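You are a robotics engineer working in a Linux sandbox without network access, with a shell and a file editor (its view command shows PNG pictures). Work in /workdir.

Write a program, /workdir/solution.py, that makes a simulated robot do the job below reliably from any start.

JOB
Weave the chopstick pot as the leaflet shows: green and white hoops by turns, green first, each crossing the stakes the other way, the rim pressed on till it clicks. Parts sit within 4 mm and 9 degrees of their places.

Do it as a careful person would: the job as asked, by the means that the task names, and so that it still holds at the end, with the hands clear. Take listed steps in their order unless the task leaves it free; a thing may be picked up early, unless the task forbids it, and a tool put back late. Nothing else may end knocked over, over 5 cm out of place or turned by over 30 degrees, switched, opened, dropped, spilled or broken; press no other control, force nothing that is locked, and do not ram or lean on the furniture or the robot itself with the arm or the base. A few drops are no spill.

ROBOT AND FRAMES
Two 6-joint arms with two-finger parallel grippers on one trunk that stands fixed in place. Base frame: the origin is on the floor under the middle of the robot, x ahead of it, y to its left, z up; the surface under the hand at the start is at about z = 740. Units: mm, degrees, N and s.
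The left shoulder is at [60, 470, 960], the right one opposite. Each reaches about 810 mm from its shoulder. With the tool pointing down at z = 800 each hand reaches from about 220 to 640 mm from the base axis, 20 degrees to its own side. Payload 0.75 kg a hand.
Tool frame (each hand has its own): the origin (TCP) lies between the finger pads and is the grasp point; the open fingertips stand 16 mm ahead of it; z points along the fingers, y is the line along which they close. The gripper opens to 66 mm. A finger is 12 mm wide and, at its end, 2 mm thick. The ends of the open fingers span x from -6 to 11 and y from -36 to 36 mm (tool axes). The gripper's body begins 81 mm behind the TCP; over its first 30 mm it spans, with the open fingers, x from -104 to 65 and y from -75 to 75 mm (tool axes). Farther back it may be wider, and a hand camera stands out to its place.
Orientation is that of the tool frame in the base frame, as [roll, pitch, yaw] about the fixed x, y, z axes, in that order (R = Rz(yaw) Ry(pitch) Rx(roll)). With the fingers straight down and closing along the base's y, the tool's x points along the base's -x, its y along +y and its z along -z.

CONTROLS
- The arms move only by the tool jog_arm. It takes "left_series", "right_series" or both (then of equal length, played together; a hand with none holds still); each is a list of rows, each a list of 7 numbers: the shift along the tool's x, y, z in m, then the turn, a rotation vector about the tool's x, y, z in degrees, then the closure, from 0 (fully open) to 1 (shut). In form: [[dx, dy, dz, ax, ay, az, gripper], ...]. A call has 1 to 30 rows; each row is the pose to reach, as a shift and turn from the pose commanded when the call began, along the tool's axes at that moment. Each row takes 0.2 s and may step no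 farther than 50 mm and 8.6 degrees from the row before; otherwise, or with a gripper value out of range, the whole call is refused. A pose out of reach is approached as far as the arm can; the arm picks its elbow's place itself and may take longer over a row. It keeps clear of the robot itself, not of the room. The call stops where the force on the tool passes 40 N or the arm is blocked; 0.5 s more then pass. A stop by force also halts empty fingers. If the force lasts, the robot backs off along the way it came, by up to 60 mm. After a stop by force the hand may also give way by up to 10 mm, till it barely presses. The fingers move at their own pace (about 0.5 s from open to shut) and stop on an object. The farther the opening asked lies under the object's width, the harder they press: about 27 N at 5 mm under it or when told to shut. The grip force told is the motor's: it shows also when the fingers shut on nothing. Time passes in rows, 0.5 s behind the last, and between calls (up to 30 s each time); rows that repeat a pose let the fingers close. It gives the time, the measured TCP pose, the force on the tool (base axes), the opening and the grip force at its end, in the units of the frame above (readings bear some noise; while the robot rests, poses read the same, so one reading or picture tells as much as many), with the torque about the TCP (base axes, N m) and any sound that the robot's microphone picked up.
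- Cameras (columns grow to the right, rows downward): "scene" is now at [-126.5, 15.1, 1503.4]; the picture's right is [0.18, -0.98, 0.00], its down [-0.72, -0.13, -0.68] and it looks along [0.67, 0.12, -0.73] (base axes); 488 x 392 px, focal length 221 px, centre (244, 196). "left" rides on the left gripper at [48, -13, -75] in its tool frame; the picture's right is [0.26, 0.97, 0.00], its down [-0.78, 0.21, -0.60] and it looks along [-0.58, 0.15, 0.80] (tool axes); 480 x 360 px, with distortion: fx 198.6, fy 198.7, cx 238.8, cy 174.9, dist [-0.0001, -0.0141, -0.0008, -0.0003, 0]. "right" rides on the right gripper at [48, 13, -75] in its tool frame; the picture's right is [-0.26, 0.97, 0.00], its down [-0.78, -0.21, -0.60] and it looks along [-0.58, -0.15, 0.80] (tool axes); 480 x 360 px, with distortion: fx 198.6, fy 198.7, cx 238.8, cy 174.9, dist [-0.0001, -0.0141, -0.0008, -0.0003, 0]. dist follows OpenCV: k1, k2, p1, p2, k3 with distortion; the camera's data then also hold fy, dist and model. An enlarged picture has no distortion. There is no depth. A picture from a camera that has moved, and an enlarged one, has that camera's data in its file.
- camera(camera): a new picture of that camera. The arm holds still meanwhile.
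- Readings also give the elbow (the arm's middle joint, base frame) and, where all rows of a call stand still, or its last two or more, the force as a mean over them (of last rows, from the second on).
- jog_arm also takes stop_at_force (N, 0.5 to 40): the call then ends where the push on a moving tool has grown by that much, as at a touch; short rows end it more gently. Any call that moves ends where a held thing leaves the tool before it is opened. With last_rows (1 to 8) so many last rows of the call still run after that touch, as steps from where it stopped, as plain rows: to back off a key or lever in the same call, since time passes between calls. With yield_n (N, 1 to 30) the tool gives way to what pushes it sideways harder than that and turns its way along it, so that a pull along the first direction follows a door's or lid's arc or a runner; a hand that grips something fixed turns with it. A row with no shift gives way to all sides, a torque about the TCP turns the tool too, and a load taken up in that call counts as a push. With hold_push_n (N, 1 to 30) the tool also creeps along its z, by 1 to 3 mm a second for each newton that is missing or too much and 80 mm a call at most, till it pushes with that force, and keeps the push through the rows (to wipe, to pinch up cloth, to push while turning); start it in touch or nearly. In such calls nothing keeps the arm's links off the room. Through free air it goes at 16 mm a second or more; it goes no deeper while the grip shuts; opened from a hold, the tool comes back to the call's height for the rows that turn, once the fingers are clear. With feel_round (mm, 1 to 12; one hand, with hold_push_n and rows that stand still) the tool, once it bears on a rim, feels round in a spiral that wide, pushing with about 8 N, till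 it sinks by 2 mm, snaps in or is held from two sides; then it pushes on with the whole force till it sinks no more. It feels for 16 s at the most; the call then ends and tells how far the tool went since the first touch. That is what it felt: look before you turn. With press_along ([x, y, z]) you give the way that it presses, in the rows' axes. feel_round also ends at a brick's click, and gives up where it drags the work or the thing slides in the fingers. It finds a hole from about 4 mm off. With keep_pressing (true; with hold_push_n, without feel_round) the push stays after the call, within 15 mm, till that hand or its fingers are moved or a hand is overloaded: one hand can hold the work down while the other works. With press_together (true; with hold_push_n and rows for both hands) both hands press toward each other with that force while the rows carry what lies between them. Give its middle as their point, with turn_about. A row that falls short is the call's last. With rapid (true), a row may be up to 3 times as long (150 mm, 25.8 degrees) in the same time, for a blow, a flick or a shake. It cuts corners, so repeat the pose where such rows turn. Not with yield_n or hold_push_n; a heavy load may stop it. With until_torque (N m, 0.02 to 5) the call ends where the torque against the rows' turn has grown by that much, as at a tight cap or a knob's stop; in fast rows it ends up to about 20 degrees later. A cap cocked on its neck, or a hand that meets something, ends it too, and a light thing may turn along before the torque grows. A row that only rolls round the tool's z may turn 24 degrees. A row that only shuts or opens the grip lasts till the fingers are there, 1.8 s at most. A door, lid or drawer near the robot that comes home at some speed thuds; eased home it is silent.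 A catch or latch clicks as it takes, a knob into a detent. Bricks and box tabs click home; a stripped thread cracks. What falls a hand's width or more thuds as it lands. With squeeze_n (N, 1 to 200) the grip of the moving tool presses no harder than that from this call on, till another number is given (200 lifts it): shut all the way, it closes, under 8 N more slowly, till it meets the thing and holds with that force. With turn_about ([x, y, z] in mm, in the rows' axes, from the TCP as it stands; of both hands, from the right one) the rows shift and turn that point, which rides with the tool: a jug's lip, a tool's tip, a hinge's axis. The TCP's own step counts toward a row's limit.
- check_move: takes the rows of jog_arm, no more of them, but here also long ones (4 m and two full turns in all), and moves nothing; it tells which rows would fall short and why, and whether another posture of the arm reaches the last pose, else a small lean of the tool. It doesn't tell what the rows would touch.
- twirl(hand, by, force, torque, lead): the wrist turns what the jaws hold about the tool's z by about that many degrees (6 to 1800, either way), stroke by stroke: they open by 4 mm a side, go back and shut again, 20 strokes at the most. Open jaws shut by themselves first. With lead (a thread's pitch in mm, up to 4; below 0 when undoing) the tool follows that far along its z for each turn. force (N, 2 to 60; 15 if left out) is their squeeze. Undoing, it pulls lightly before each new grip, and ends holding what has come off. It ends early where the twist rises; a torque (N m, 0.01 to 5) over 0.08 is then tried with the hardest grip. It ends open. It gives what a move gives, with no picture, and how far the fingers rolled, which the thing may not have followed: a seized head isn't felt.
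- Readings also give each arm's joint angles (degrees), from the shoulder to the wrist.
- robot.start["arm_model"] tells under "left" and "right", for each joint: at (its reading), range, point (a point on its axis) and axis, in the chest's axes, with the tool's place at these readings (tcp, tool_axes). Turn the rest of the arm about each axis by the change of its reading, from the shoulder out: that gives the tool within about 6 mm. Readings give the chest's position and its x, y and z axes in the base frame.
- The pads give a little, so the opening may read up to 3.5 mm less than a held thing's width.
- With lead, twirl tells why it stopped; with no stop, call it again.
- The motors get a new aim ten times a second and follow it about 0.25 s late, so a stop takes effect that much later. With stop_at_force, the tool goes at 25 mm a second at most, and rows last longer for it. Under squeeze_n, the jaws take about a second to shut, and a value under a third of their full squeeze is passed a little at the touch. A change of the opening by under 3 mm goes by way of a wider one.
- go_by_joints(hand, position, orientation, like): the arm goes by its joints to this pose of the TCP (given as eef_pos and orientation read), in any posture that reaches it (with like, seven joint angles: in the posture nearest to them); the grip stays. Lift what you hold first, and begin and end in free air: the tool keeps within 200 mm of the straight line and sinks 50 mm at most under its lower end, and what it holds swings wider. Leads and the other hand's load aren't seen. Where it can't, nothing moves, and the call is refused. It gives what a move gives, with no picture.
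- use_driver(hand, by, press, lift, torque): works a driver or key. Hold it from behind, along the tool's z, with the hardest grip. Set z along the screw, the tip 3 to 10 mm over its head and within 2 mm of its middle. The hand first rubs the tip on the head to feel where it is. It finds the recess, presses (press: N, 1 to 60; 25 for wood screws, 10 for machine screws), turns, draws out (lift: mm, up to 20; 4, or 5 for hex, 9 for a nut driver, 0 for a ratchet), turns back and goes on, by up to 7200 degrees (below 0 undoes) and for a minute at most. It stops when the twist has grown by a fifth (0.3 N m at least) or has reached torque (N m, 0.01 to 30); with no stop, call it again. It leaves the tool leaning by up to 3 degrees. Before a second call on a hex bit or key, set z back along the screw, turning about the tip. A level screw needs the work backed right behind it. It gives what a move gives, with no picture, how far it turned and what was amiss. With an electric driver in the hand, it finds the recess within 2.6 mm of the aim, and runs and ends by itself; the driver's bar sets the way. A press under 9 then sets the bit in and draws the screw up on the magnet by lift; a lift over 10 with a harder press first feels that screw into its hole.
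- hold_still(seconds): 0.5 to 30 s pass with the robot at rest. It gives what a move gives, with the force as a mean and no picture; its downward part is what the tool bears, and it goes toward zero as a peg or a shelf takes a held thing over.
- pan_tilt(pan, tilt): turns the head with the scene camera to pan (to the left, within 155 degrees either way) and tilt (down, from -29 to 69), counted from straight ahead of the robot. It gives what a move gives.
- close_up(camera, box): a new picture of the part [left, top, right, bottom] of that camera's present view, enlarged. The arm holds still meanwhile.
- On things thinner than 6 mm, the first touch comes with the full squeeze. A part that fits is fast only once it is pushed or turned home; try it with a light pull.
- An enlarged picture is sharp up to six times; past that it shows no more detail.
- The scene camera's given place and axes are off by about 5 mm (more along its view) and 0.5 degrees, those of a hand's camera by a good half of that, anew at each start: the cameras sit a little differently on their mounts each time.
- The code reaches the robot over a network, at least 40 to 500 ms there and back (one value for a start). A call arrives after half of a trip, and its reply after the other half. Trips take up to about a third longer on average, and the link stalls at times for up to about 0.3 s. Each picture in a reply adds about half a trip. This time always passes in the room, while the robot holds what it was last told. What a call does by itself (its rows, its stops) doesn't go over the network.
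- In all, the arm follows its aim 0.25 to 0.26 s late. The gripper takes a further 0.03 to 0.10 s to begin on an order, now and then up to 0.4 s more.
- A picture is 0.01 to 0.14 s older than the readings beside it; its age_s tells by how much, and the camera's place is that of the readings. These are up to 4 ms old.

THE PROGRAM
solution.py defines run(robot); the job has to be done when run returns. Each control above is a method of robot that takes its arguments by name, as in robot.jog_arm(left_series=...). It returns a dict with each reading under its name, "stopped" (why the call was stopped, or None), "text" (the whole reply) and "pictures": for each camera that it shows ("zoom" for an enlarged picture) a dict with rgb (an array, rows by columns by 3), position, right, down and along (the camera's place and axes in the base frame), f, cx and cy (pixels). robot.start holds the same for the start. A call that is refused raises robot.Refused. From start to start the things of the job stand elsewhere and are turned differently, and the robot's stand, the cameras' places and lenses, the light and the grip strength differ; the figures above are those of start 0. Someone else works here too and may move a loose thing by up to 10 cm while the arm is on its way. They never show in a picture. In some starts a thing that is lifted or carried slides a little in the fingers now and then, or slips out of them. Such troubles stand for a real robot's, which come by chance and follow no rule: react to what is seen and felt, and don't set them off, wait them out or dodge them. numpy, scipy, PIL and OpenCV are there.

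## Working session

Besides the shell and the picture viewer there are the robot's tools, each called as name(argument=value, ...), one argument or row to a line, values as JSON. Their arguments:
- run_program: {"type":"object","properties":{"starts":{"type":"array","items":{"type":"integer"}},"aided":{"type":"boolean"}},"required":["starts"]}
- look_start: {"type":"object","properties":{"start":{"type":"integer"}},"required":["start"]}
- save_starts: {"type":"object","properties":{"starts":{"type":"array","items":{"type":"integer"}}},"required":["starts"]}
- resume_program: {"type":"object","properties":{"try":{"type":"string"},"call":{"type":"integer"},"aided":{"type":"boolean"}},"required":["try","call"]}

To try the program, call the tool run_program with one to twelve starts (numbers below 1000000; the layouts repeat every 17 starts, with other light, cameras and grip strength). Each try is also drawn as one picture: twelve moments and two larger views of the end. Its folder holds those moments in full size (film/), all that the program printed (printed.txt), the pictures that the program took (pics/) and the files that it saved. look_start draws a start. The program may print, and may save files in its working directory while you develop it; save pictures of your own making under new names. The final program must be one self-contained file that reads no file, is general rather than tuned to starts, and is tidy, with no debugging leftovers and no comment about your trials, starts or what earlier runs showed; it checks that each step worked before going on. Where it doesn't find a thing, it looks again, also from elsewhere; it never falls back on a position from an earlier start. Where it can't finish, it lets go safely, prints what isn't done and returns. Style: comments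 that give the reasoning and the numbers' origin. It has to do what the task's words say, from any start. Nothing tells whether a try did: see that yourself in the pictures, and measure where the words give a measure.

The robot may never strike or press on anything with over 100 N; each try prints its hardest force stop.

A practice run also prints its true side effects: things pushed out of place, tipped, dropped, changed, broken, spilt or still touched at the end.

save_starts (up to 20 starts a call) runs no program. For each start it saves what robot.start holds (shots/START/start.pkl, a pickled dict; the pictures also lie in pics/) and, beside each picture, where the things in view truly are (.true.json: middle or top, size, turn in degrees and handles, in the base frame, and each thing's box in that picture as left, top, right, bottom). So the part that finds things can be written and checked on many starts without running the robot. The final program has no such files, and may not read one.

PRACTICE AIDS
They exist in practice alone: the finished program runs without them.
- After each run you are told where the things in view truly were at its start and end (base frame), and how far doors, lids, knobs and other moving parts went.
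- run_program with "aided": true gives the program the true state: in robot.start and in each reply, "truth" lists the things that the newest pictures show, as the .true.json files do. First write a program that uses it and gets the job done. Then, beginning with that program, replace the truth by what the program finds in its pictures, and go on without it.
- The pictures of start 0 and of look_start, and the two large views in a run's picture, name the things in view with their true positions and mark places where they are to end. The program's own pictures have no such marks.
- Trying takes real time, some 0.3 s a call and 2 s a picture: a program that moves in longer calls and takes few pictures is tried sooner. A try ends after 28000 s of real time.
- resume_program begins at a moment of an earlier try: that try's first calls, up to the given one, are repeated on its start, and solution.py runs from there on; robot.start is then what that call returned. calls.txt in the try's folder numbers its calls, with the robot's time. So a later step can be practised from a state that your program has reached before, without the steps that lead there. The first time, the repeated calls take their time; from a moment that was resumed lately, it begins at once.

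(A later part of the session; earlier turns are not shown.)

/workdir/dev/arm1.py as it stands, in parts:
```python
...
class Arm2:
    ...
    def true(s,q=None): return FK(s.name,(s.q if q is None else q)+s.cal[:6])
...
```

View /tmp/m.png

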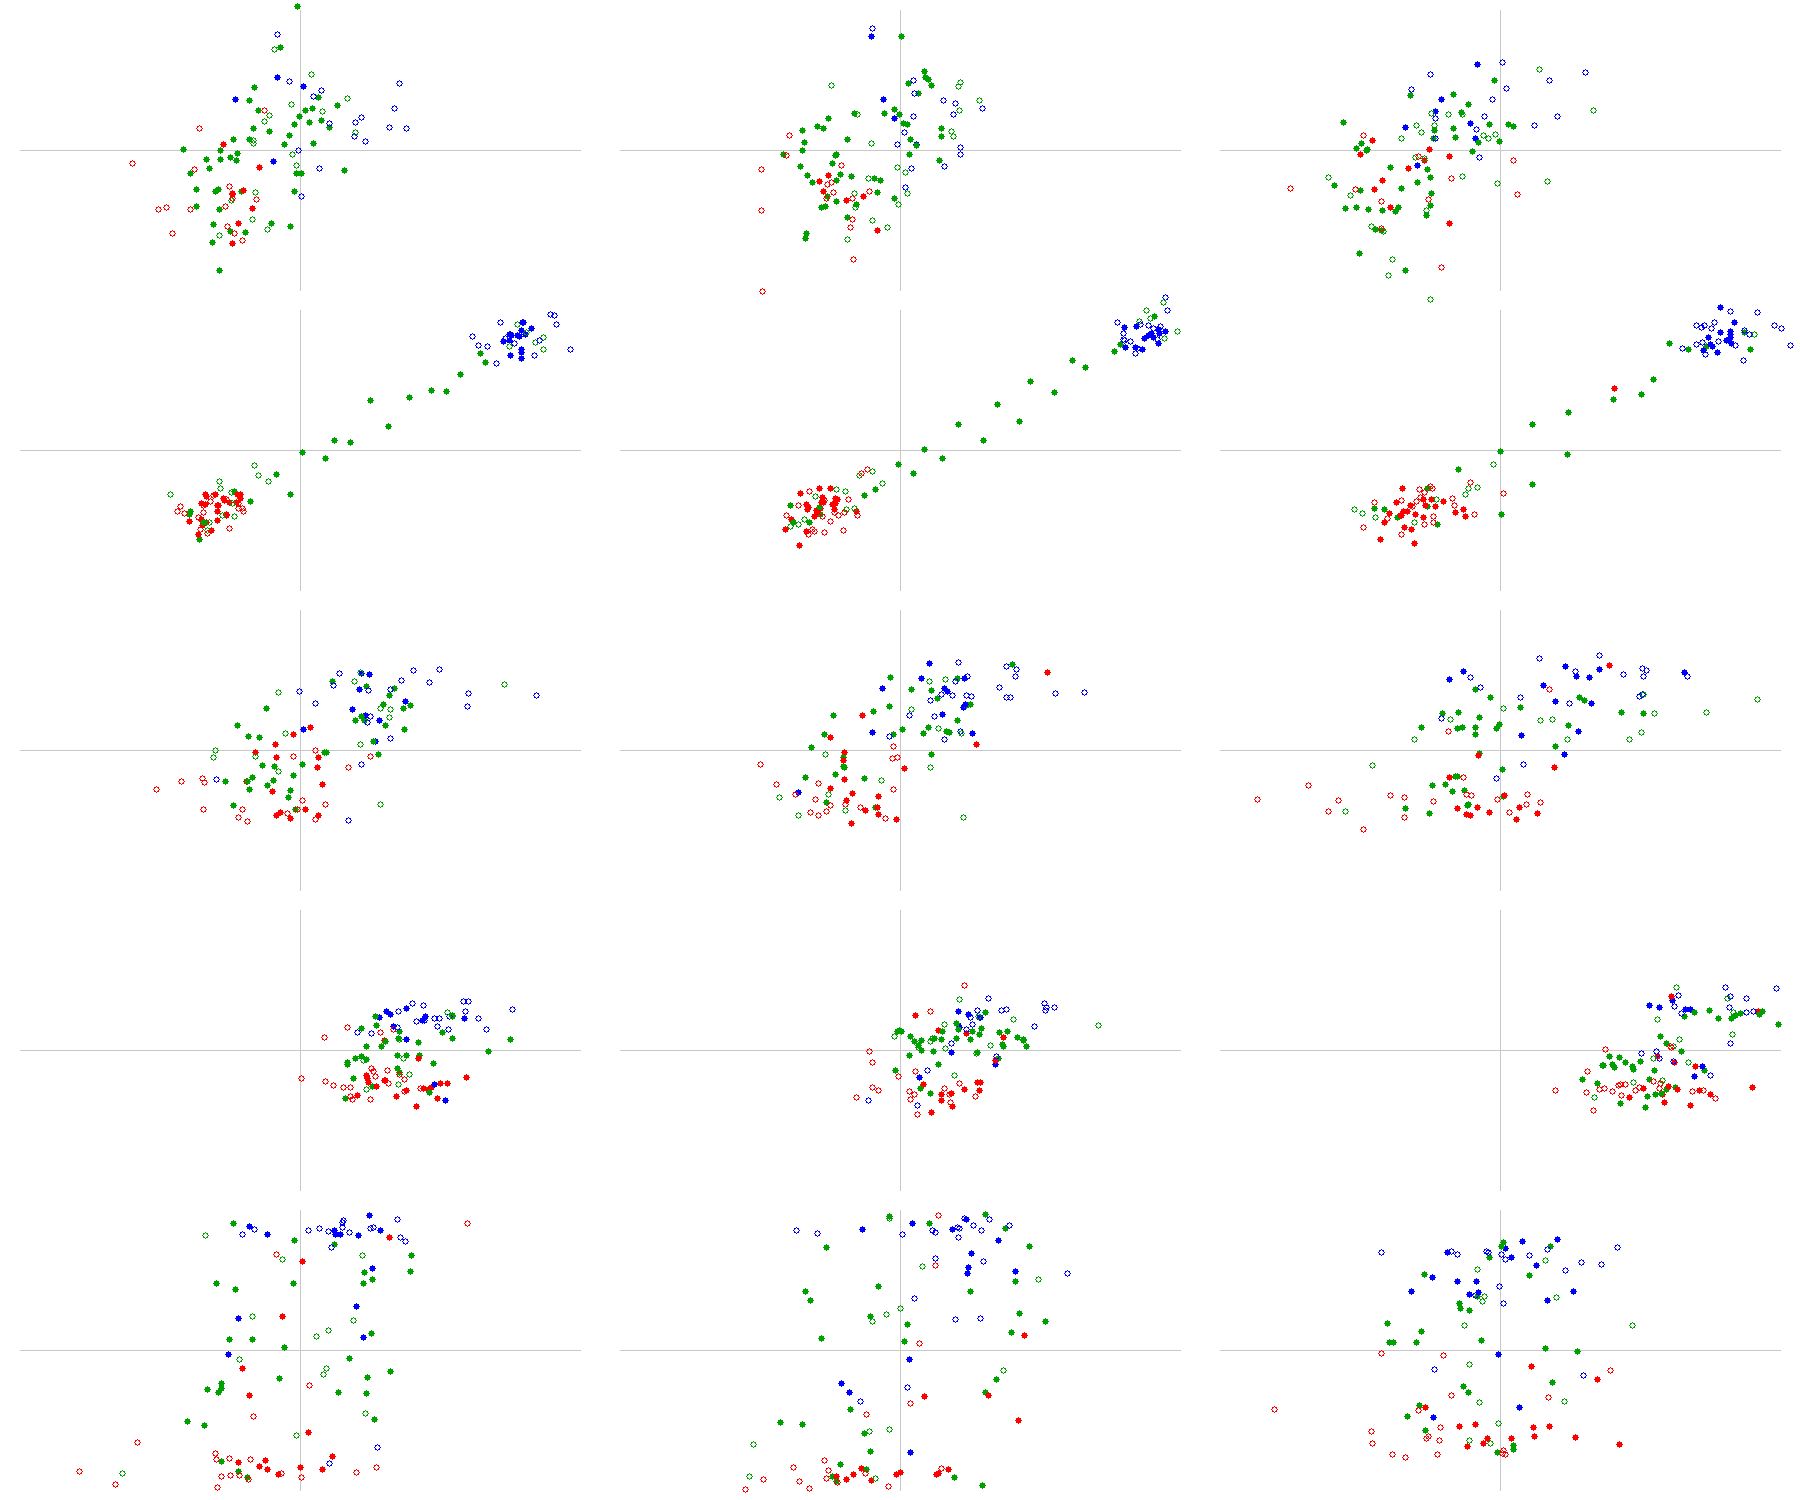

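```bash
cd /workdir && ls -la . dev runs && cat dev/lib0.py dev/vis0.py dev/arm1.py
```

```text
.:
total 44
drwxr-xr-x  7 agent agent  4096 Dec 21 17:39 .
drwxr-xr-x 22 root  root   4096 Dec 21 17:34 ..
drwxr-xr-x  2 agent agent  4096 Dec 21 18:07 dev
drwxr-xr-x  2 agent agent  4096 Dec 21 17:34 pics
drwxr-xr-x 12 agent agent  4096 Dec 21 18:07 runs
drwxr-xr-x 19 agent agent  4096 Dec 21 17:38 shots
-rw-r--r--  1 agent agent 14727 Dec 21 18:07 solution.py
drwxr-xr-x  3 agent agent  4096 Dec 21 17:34 start0

dev:
total 52
drwxr-xr-x 2 agent agent 4096 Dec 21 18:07 .
drwxr-xr-x 7 agent agent 4096 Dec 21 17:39 ..
-rw-r--r-- 1 agent agent 4558 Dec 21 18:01 arm1.py
-rw-r--r-- 1 agent agent 1478 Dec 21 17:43 e1.py
-rw-r--r-- 1 agent agent  791 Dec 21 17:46 e2.py
-rw-r--r-- 1 agent agent 1383 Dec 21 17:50 e3.py
-rw-r--r-- 1 agent agent 2511 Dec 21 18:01 e4.py
-rw-r--r-- 1 agent agent 1025 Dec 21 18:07 e5.py
-rw-r--r-- 1 agent agent 3883 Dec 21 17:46 lib0.py
-rw-r--r-- 1 agent agent  671 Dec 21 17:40 montage.py
-rw-r--r-- 1 agent agent 5261 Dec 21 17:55 vis0.py

runs:
total 48
drwxr-xr-x 12 agent agent 4096 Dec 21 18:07 .
drwxr-xr-x  7 agent agent 4096 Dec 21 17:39 ..
drwxr-xr-x  3 agent agent 4096 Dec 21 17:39 002_start1
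drwxr-xr-x  4 agent agent 4096 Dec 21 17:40 003_start0
drwxr-xr-x  4 agent agent 4096 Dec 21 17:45 004_start0
drwxr-xr-x  4 agent agent 4096 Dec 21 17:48 005_start0
drwxr-xr-x  4 agent agent 4096 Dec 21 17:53 006_start3
drwxr-xr-x  4 agent agent 4096 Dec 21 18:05 007_start3
drwxr-xr-x  4 agent agent 4096 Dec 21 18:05 007_start8
drwxr-xr-x  4 agent agent 4096 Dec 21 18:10 008_start14
drwxr-xr-x  4 agent agent 4096 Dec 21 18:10 008_start3
drwxr-xr-x  4 agent agent 4096 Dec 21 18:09 008_start8
import numpy as np, cv2, time, json, pickle
from scipy.spatial.transform import Rotation as Rot
np.set_printoptions(precision=2, suppress=True, linewidth=200)
def rpy(a): return Rot.from_euler('xyz', a, degrees=True).as_matrix()
def to_rpy(R): return Rot.from_matrix(R).as_euler('xyz', degrees=True)
def rotv(R): return Rot.from_matrix(R).as_rotvec(degrees=True)
def rot(v): return Rot.from_rotvec(v, degrees=True).as_matrix()
def down(yaw, pitch=0): 
    "tool down, tool x toward yaw; pitch>0 leans fingers toward tool +x"
    return rot([0,0,yaw]) @ np.diag([1.,-1,-1]) @ rot([0,pitch,0])
class Arm:
    def __init__(s, robot, name):
        s.robot=robot; s.name=name; s.read(robot.start); s.cp=s.p.copy(); s.cR=s.R.copy(); s.grip=0.
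    def read(s, r):
        n=s.name; s.r=r
        s.p=np.array(r[n+'_eef_pos']); s.R=rpy(r[n+'_orientation']); s.F=np.array(r[n+'_contact_force'])
        s.w=r[n+'_gripper_width']; s.q=np.array(r[n+'_joint angles']); s.M=np.array(r[n+'_moment'])
        return r
    def joints(s,p,R,**k):
        r=s.read(s.robot.go_by_joints(hand=s.name,position=[float(v) for v in p],orientation=[float(v) for v in to_rpy(R)],**k))
        s.cp=np.array(p,float); s.cR=R.copy(); return r
    def path(s, poses, **k):
        rows=[]
        for p,R,g in poses:
            rows.append([*map(float,s.cR.T@(p-s.cp)/1000),*map(float,rotv(s.cR.T@R)),float(g)])
        r=s.read(s.robot.jog_arm(**{s.name+'_series':rows},**k))
        s.cp,s.cR,s.grip=np.array(poses[-1][0],float),poses[-1][1],poses[-1][2]
        if r['stopped']: print('STOPPED',r['stopped']); 
        return r
    def cmd(s,p=None,R=None,g=None,step=30,turn=8,hold=0,**k):
        p=s.cp if p is None else np.array(p,float); R=s.cR if R is None else R; g=s.grip if g is None else g
        v=rotv(s.cR.T@R); n=int(max(1,np.ceil(np.linalg.norm(p-s.cp)/step),np.ceil(np.linalg.norm(v)/turn)))
        poses=[(s.cp+(p-s.cp)*i/n, s.cR@rot(v*i/n), g) for i in range(1,n+1)]+[(p,R,g)]*hold
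        for i in range(0,len(poses),30): r=s.path(poses[i:i+30],**k)
        return r
    def go(s,p,R,n=2,**k):
        p=np.array(p,float)
        r=s.cmd(p,R,**k)
        for i in range(n):
            r=s.cmd(s.cp+(p-s.p), R@s.R.T@s.cR)
        return r
    def show(s,t=''):
        print(t,s.name,'t',s.r['time_s'],'p',s.p,'p-cmd',s.p-s.cp,'dR',rotv(s.R@s.cR.T),'F',s.F,'w',s.w,'q',s.q[[0,1,3,4,5,6]])
def proj(pic,P):
    d=np.asarray(P,float)-pic['position']; z=d@pic['along']
    return np.stack([pic['cx']+pic['f']*(d@pic['right'])/z, pic['cy']+pic['f']*(d@pic['down'])/z],-1)
def campose(arm):
    sg=1 if arm.name=='left' else -1
    c=np.array([48,-13*sg,-75.]); A=np.array([[.26*sg,.97,0],[-.78,.21*sg,-.6],[-.58,.15*sg,.8]])
    return dict(position=arm.p+arm.R@c,right=arm.R@A[0],down=arm.R@A[1],along=arm.R@A[2],f=198.6,cx=238.8,cy=174.9)
def zoom(robot,cam,uv,k,W=480,H=360):
    w,h=W/k/2,H/k/2
    u=float(np.clip(uv[0],w,W-w)); v=float(np.clip(uv[1],h,H-h))
    return robot.close_up(camera=cam,box=[u-w,v-h,u+w,v+h])['pictures']['zoom']
UP=305.9; OFF=11.3; FORE=300.; HAND=199.8
def fk(name,q):
    sg=1 if name=='left' else -1
    R=rot([0,0,-sg*q[0]]); p=np.array([60,470*sg,960.1])
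    p=p+R@rot([0,q[1]+OFF,0])@[0,0,UP]
    R=R@rot([0,q[1]+q[2],0]); p=p+R@[0,0,FORE]
    R=R@rot([0,0,-sg*q[3]])@rot([0,q[4],0])@rot([0,0,-sg*q[5]])
    return p+R@[0,0,HAND],R
def ik(name,p,R):
    sg=1 if name=='left' else -1
    w=np.asarray(p)-R[:,2]*HAND-[60,470*sg,960.1]
    az=np.degrees(np.arctan2(w[1],w[0])); d=np.linalg.norm(w)
    if d>UP+FORE: return None
    a=np.degrees(np.arctan2(np.hypot(w[0],w[1]),w[2]))-np.degrees(np.arccos((UP**2+d*d-FORE**2)/(2*UP*d)))
    e=180-np.degrees(np.arccos((UP**2+FORE**2-d*d)/(2*UP*FORE)))
    W=(rot([0,0,az])@rot([0,a+e,0])).T@R
    u,v,t=Rot.from_matrix(W).as_euler('ZYZ',degrees=True)
    return np.array([-sg*az,a-OFF,e+OFF,-sg*u,v,-sg*t])
from scipy import ndimage as ndi
def pose(R=np.eye(3),p=(0,0,0)):
    T=np.eye(4); T[:3,:3]=R; T[:3,3]=p; return T
def inv(T): return pose(T[:3,:3].T,-T[:3,:3].T@T[:3,3])
def app(T,P): return np.asarray(P,float)@T[:3,:3].T+T[:3,3]
def bump(T,x): return T@pose(rot(x[3:6]),x[:3])
class View:
    def __init__(s,pic):
        s.rgb=pic['rgb']; s.f,s.cx,s.cy=pic['f'],pic['cx'],pic['cy']
        U,_,V=np.linalg.svd(np.c_[pic['right'],pic['down'],pic['along']])
        s.T=pose(U@V,pic['position']); s.C=s.T[:3,3]
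        s.img=cv2.GaussianBlur(np.sqrt(s.rgb.astype(np.float32)/255),(0,0),0.8)
    def px(s,P):
        c=(np.asarray(P,float)-s.C)@s.T[:3,:3]
        return np.stack([s.cx-.5+s.f*c[...,0]/c[...,2],s.cy-.5+s.f*c[...,1]/c[...,2]],-1)
    def ray(s,uv):
        uv=np.asarray(uv,float)
        return np.stack([(uv[...,0]-s.cx+.5)/s.f,(uv[...,1]-s.cy+.5)/s.f,np.ones(uv.shape[:-1])],-1)@s.T[:3,:3].T
    def hit(s,uv,T):
        d=s.ray(uv); n=T[:3,2]
        return s.C+d*(((T[:3,3]-s.C)@n)/(d@n))[...,None]
    def at(s,uv,img=None):
        img=s.img if img is None else img
        uv=np.asarray(uv,np.float32); sh=uv.shape[:-1]
        m=uv.reshape(-1,sh[-1],2) if len(sh)>1 else uv[None]
        return cv2.remap(img,m,None,cv2.INTER_LINEAR,borderMode=cv2.BORDER_REPLICATE).reshape(*sh,-1)
    def inside(s,uv,m=2):
        h,w=s.rgb.shape[:2]; return (uv[...,0]>m)&(uv[...,0]<w-1-m)&(uv[...,1]>m)&(uv[...,1]<h-1-m)
    def flat(s,T,half,res=1.,img=None):
        g=np.arange(-half,half+res/2,res); X,Y=np.meshgrid(g,g)
        uv=s.px(app(T,np.stack([X,Y,0*X],-1)))
        return s.at(uv,img),s.inside(uv)
def seg(a,b,n,trim=.15):
    a,b=np.array(a,float),np.array(b,float); t=np.linspace(trim,1-trim,n)[:,None] if n>1 else np.array([[.5]])
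    return np.c_[a+(b-a)*t,np.tile((b-a)/np.linalg.norm(b-a),(n,1))]
def circle(r,z,n):
    a=np.linspace(0,2*np.pi,n,endpoint=False); c,s=np.cos(a),np.sin(a)
    return np.c_[r*c,r*s,z+0*a,-s,c,0*a]
def turned(E,deg):
    R=rot([0,0,deg]); return np.c_[E[:,:3]@R.T,E[:,3:6]@R.T,E[:,6:]]
def moved(T,E): return np.c_[app(T,E[:,:3]),E[:,3:6]@T[:3,:3].T,E[:,6:]]
def search(v,E,reach,floor=.006):
    uv=v.px(E[:,:3]); t=v.px(E[:,:3]+E[:,3:6]*.1)-uv; t/=np.linalg.norm(t,axis=1)[:,None]+1e-9
    n=np.c_[-t[:,1],t[:,0]]; k=np.arange(-reach-1,reach+1.01,.5)
    prof=sum(v.at(uv[:,None]+n[:,None]*k[:,None]+t[:,None]*a) for a in (-1.5,0,1.5))/3
    g=np.linalg.norm(prof[:,2:]-prof[:,:-2],axis=2); k=k[1:-1]
    peak=(g[:,1:-1]>=g[:,2:])&(g[:,1:-1]>g[:,:-2])&(g[:,1:-1]>floor)
    sc=peak*np.minimum(g[:,1:-1],.03)*np.exp(-.5*(k[1:-1]/(.6*reach))**2)
    j=sc.argmax(1)+1; i=np.arange(len(j)); a,b,c=g[i,j-1],g[i,j],g[i,j+1]
    off=k[j]+.25*(a-c)/np.minimum(a-2*b+c,-1e-9)
    ok=(sc.max(1)>0)&v.inside(uv)
    return uv+n*np.where(ok,off,0)[:,None],n,ok*np.minimum(b/.03,1)
def fit(views,model,x,reaches,prior=None,x0=None):
    x=np.array(x,float); x0=x.copy() if x0 is None else x0
    P=np.zeros(len(x)) if prior is None else 1/np.array(prior,float)**2
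    for reach in reaches:
        found=[search(v,E,reach) for v,E in zip(views,model(x))]
        def res(x): return np.concatenate([((v.px(E[:,:3])-q)*n).sum(1) for v,E,(q,n,w) in zip(views,model(x),found)])
        w0=np.concatenate([f[2] for f in found]); r=res(x)
        J=np.stack([(res(x+d)-r)/.01 for d in np.eye(len(x))*.01],1); dx=np.zeros(len(x))
        for _ in range(4):
            w=w0/(1+((r+J@dx)/(.25*reach))**2)
            H=J.T@(J*w[:,None])+np.diag(P+1e-6)
            dx=-np.linalg.solve(H,J.T@(w*r)+P*(x-x0))
        x=x+dx; r=r+J@dx
    return x,dict(share=np.mean((w0>0)&(abs(r)<1)),rms=np.sqrt((w*r*r).sum()/w.sum()),sd=np.sqrt(np.diag(np.linalg.inv(H))),r=r,w=w)
def foot_edges(R=38,a=6.7,b=2.4,c=1,d=1,ro=50,ch=2,ri=48):
    E=[]
    for aa,bb,z in ((a,b,0),(a-c,b-c,-d)):
        for s in (1,-1): E+=[seg([R+s*bb,-aa,z],[R+s*bb,aa,z],7),seg([R-bb,s*aa,z],[R+bb,s*aa,z],2,.3)]
    E=np.vstack(E)
    return np.vstack([turned(E,45*k) for k in range(8)]+[circle(ro,-ch,96),circle(ri,0,96)])
def find_foot(v,T,half=80):
    im,ok=v.flat(T,half,.5); g=np.log(im.mean(2)+.02)
    dark=np.clip(cv2.morphologyEx(g,cv2.MORPH_BLACKHAT,np.ones((15,15))),0,.2)*ok
    best=(-1,)
    for sc in (.92,.96,1,1.04,1.08):
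        for yaw in range(0,45,3):
            k=np.zeros((201,201),np.float32)
            for i in range(8):
                q=np.array([[38+u,w,0] for u,w in((-2,-6),(2,-6),(2,6),(-2,6))])@rot([0,0,yaw+45*i]).T*sc*2+100
                cv2.fillConvexPoly(k,np.int32(q[:,:2]*16),1,shift=4)
            k-=cv2.GaussianBlur(k,(0,0),6); k/=abs(k).sum()
            m=cv2.filter2D(dark.astype(np.float32),-1,k,borderType=cv2.BORDER_CONSTANT); j=np.unravel_index(m.argmax(),m.shape)
            if m[j]>best[0]: best=(m[j],sc,yaw,j)
    m,sc,yaw,j=best
    X=T@pose(rot([0,0,yaw]),[j[1]*.5-half,j[0]*.5-half,0]); X[:3,3]=v.C+(X[:3,3]-v.C)/sc
    return X,m
def draw(v,E,k=2,col=(0,255,255),im=None):
    if im is None: im=cv2.resize(v.rgb,None,fx=k,fy=k,interpolation=cv2.INTER_CUBIC)
    for u in v.px(E[:,:3]): 
        if np.isfinite(u).all() and abs(u).max()<5000: cv2.circle(im,tuple(np.int32(((u+.5)*k-.5)*16)),12,col,-1,cv2.LINE_AA,4)
    return im
def save(im,f='/tmp/m.png'): cv2.imwrite(f,im[...,::-1])
from scipy.optimize import least_squares
def FK(name,q):
    p,R=fk(name,q); return pose(R,p)
def IK(name,T): return ik(name,T[:3,3],T[:3,:3])
class Arm2:
    def __init__(s,robot,name):
        s.robot,s.name=robot,name; s.read(robot.start)
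        s.mount=inv(FK(name,s.q))@View(robot.start['pictures'][name]).T
        s.cal=np.zeros(12); s.cmd=FK(name,s.q); s.grip=0.
        s.lag=np.array([[-.23,-.65,-.45,-.3,-.45,-.4],[.23,1.75,.65,.5,.45,.4]])
        s.log=[]
    def read(s,r):
        n=s.name; s.r=r; s.q=ik(n,r[n+'_eef_pos'],rpy(r[n+'_orientation']))
        s.F=np.array(r[n+'_contact_force']); s.w=r[n+'_gripper_width']; return r
    def true(s,q=None): return FK(s.name,(s.q if q is None else q)+s.cal[:6])
    def solve(s,T):
        q=IK(s.name,T); return None if q is None else q-s.cal[:6]
    def eye(s): return bump(s.mount,s.cal[6:])
    def look(s,P,k):
        c=app(inv(s.true()@s.eye()),P); uv=[238.8+198.6*c[0]/c[2],174.9+198.6*c[1]/c[2]]
        pic=zoom(s.robot,s.name,uv,k); v=View(pic)
        v.q=IK(s.name,v.T@inv(s.mount)); v.tool=s.true(v.q); v.T=v.tool@s.eye(); v.C=v.T[:3,3]
        return v
    def send(s,Q,grips=None,**k):
        grips=[s.grip]*len(Q) if grips is None else grips
        for i in range(0,len(Q),30):
            rows=[]
            for q,g in zip(Q[i:i+30],grips[i:i+30]):
                T=FK(s.name,q); D=inv(s.cmd)@T; rows.append([*map(float,D[:3,3]/1000),*map(float,rotv(D[:3,:3])),float(g)])
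            r=s.read(s.robot.jog_arm(**{s.name+'_series':rows},**k)); s.cmd=T; s.grip=g
            if r['stopped']:
                print('STOPPED',r['stopped']); s.cmd=FK(s.name,s.q-s.lag.mean(0)); break
        return r
    def move(s,T,step=30,hold=1,learn=True,**k):
        goal=s.solve(T); q0=s.q; A=s.true()
        span=max(np.linalg.norm(T[:3,3]-A[:3,3])/step,np.linalg.norm(rotv(A[:3,:3].T@T[:3,:3]))/5.,abs(goal-q0).max()/6.)
        n=int(np.ceil(span*1.25+.01)); path=[q0]
        for t in np.arange(1,n+1)/n:
            t=.5*t+.5*(.5-.5*np.cos(np.pi*t))
            z=A[:3,2]*(1-t)+T[:3,2]*t; z/=np.linalg.norm(z); x=np.cross([0,1,0],z); x/=np.linalg.norm(x)
            q=s.solve(pose(np.c_[x,np.cross(z,x),z],A[:3,3]*(1-t)+T[:3,3]*t)); q[5]=q0[5]*(1-t)+goal[5]*t
            path.append(q)
        path=np.array(path); d=np.diff(path,axis=0)
        way=np.sign(d)*(abs(goal-q0)>.03)
        lag=s.lag.mean(0)-way*(s.lag[1]-s.lag[0])/2
        Q=[q0-lag[0]]+list(path[1:]-lag); Q+=[Q[-1]]*hold
        rows=[]; last=s.cmd
        for q in Q:
            T2=FK(s.name,q); D=inv(last)@T2; m=int(np.ceil(max(np.linalg.norm(D[:3,3])/48,np.linalg.norm(rotv(D[:3,:3]))/8.3,1e-6)))
            ql=IK(s.name,last) if not rows else rows[-1]
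            rows+=[ql+(q-ql)*(i+1)/m for i in range(m)]; last=T2
        r=s.send(rows,**k)
        err=s.q-goal
        if learn and not r['stopped']:
            for j in range(6):
                if way[-1,j]:
                    i=int(way[-1,j]<0); s.lag[i,j]+=.8*err[j]; s.lag[1-i,j]+=.3*err[j]
        s.log.append((q0,goal,s.q,way[-1],s.lag.copy()))
        return r
    def settle(s,T,point=(0,0,0),tol=.4,n=5,**k):
        out=[]
        for i in range(n):
            s.move(T,**k); e=app(s.true(),point)-app(T,point); out.append(e)
            if np.hypot(*e[:2])<tol and abs(e[2])<3*tol: break
        return out
    def jaws(s,width,n=3,**k):
        q=s.q-s.lag.mean(0)
        return s.send([q]*n,[float(np.clip(1-width/66,0,1))]*n,**k)
FOOT=foot_edges(38,6.75,2.37,1,1.2,50,2,48)
def fit_foot(v,T,reaches=(8,6,4,3,2,2,1.5,1.5)):
    x,q=fit([v],lambda x:[moved(bump(T,x),FOOT)],np.zeros(6),reaches); return bump(T,x),q
def calibrate(L,foot):
    az=np.degrees(np.arctan2(foot[1]-470,foot[0]-60))+180
    obs=[]; F=pose(p=foot)
    for dy,pit,dz in ((0,0,160),(90,0,160),(0,-15,100),(-90,0,160)):
        R=down(az+dy,pit); L.move(pose(R,foot-R[:,2]*dz))
        v=L.look(F[:3,3],3 if dz>120 else 2.2)
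        if not obs: F,m=find_foot(v,F,70)
        F,q=fit_foot(v,F); print('cal',F[:3,3],rotv(F[:3,:3]),q['share'])
        obs.append((v.q,inv(v.T)@F))
        def res(x):
            out=[]
            for q,z in obs:
                G=FK(L.name,q+x[:6])@bump(L.mount,x[6:12])@z
                out.append(np.r_[(G[:3,3]-[x[12],x[13],766])/.2,rotv(rot([0,0,-x[14]])@G[:3,:3])/.05])
            return np.r_[np.ravel(out),x[:6]/2,x[6:9]/2,x[9:12]/.3,(x[12:14]-foot[:2])/.3]
        x=least_squares(res,np.r_[L.cal,F[:2,3],rotv(F[:3,:3])[2]]).x; L.cal=x[:12]; F=pose(rot([0,0,x[14]]),[x[12],x[13],766])
    print('cal',x)
    return F
```

View /workdir/start0/pics/000_scene.png

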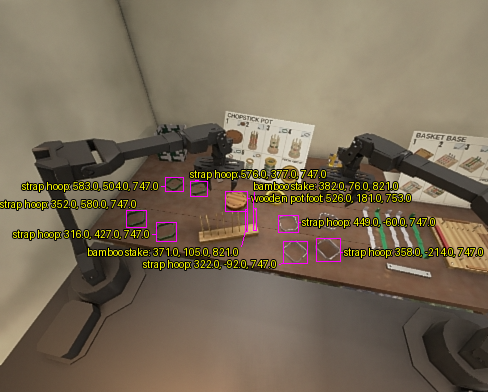

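```bash
cd /workdir && cat dev/montage.py && ls runs/006_start3/pics | tail -20 && ls runs/007_start3/pics | tail -30 && ls runs/004_start0/pics runs/005_start0/pics runs/003_start0/pics | grep png | tr '\n' ' ' && python3 dev/montage.py /tmp/m.png 3 1 runs/006_start3/pics/15[345]*.png runs/007_start3/pics/11[456]*.png
```

```text
import sys
from PIL import Image, ImageDraw
def montage(files,out,cols=3,scale=1.0):
    ims=[Image.open(f).convert('RGB') for f in files]
    w=max(i.width for i in ims);h=max(i.height for i in ims)
    w=int(w*scale);h=int(h*scale)
    rows=(len(ims)+cols-1)//cols
    M=Image.new('RGB',(w*cols,h*rows))
    for k,(i,f) in enumerate(zip(ims,files)):
        i=i.resize((int(i.width*scale),int(i.height*scale)),Image.LANCZOS)
        ImageDraw.Draw(i).text((2,2),'/'.join(f.split('/')[-3::2]),fill=(255,255,0))
        M.paste(i,((k%cols)*w,(k//cols)*h))
    M.save(out)
if __name__=='__main__':
    montage(sys.argv[4:],sys.argv[1],int(sys.argv[2]),float(sys.argv[3]))
137_zoom.json
137_zoom.png
140_zoom.json
140_zoom.png
142_zoom.json
142_zoom.png
144_zoom.json
144_zoom.png
146_zoom.json
146_zoom.png
149_zoom.json
149_zoom.png
151_zoom.json
151_zoom.png
153_zoom.json
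153_zoom.png
154_zoom.json
154_zoom.png
155_zoom.json
155_zoom.png
073_left.json
073_left.png
074_zoom.json
074_zoom.png
077_left.json
077_left.png
078_zoom.json
078_zoom.png
080_left.json
080_left.png
081_zoom.json
081_zoom.png
094_zoom.json
094_zoom.png
101_left.json
101_left.png
102_zoom.json
102_zoom.png
108_zoom.json
108_zoom.png
110_zoom.json
110_zoom.png
114_left.json
114_left.png
115_zoom.json
115_zoom.png
116_zoom.json
116_zoom.png
117_zoom.json
117_zoom.png
000_left.png 000_right.png 000_scene.png 004_scene.png 005_zoom.png 006_zoom.png 007_zoom.png 008_zoom.png 009_zoom.png 010_zoom.png 011_zoom.png 012_zoom.png 000_left.png 000_right.png 000_scene.png 006_left.png 007_zoom.png 008_zoom.png 009_zoom.png 014_left.png 015_zoom.png 025_left.png 026_zoom.png 031_left.png 032_zoom.png 000_left.png 000_right.png 000_scene.png 
```

View /tmp/m.png

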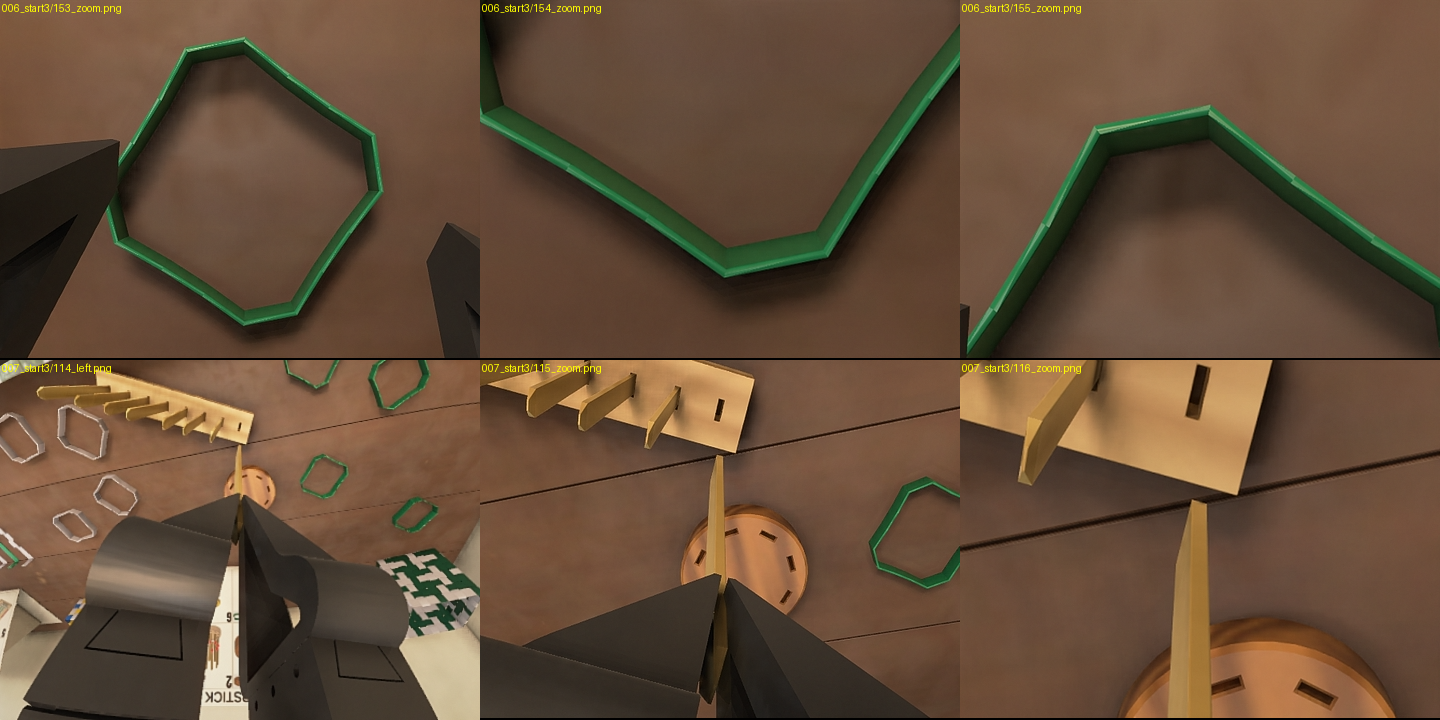

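```bash
cd /workdir && ls shots/0 shots/0/pics && python3 - <<'E'
import json,glob,numpy as np
for s in range(17):
    th={}
    for f in glob.glob(f'shots/{s}/pics/*.true.json'):
        d=json.load(open(f))
        if s==0 and 'scene' in f: print(json.dumps(d)[:1500])
        break
E
```

```text
shots/0:
pics
start.pkl

shots/0/pics:
000_left.json
000_left.png
000_left.true.json
000_right.json
000_right.png
000_right.true.json
000_scene.json
000_scene.png
000_scene.true.json
{"time_s": 0.0, "things": [{"name": "wooden pot foot", "centre": [526.0, 181.0, 753.0], "size": [100.0, 100.0, 26.0], "yaw": 86.0, "tilt": 0, "foot_top_z": [740.0, 766.0], "box": [225, 191, 247, 211]}, {"name": "bamboo stake", "centre": [310.0, 258.0, 821.0], "size": [3.0, 11.0, 151.0], "yaw": -68.0, "tilt": 1, "foot_top_z": [746.0, 897.0]}, {"name": "bamboo stake", "centre": [319.0, 235.0, 821.0], "size": [3.0, 11.0, 151.0], "yaw": -68.0, "tilt": 1, "foot_top_z": [746.0, 897.0]}, {"name": "bamboo stake", "centre": [331.0, 206.0, 821.0], "size": [3.0, 11.0, 151.0], "yaw": -68.0, "tilt": 1, "foot_top_z": [746.0, 897.0]}, {"name": "bamboo stake", "centre": [340.0, 183.0, 821.0], "size": [3.0, 11.0, 151.0], "yaw": -68.0, "tilt": 1, "foot_top_z": [746.0, 897.0]}, {"name": "bamboo stake", "centre": [351.0, 154.0, 821.0], "size": [3.0, 11.0, 151.0], "yaw": -68.0, "tilt": 1, "foot_top_z": [746.0, 897.0]}, {"name": "bamboo stake", "centre": [360.0, 131.0, 821.0], "size": [3.0, 11.0, 151.0], "yaw": -68.0, "tilt": 1, "foot_top_z": [746.0, 897.0]}, {"name": "bamboo stake", "centre": [371.0, 105.0, 821.0], "size": [3.0, 11.0, 151.0], "yaw": -68.0, "tilt": 1, "foot_top_z": [746.0, 897.0], "box": [245, 209, 247, 231]}, {"name": "bamboo stake", "centre": [382.0, 76.0, 821.0], "size": [3.0, 11.0, 151.0], "yaw": -68.0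, "tilt": 1, "foot_top_z": [746.0, 897.0], "box": [253, 208, 256, 230]}, {"name": "strap hoop", "centre": [316.0, 427.0, 747.0], "size": [84.0, 84.0, 15.0], "yaw": 166.0, "tilt":
```

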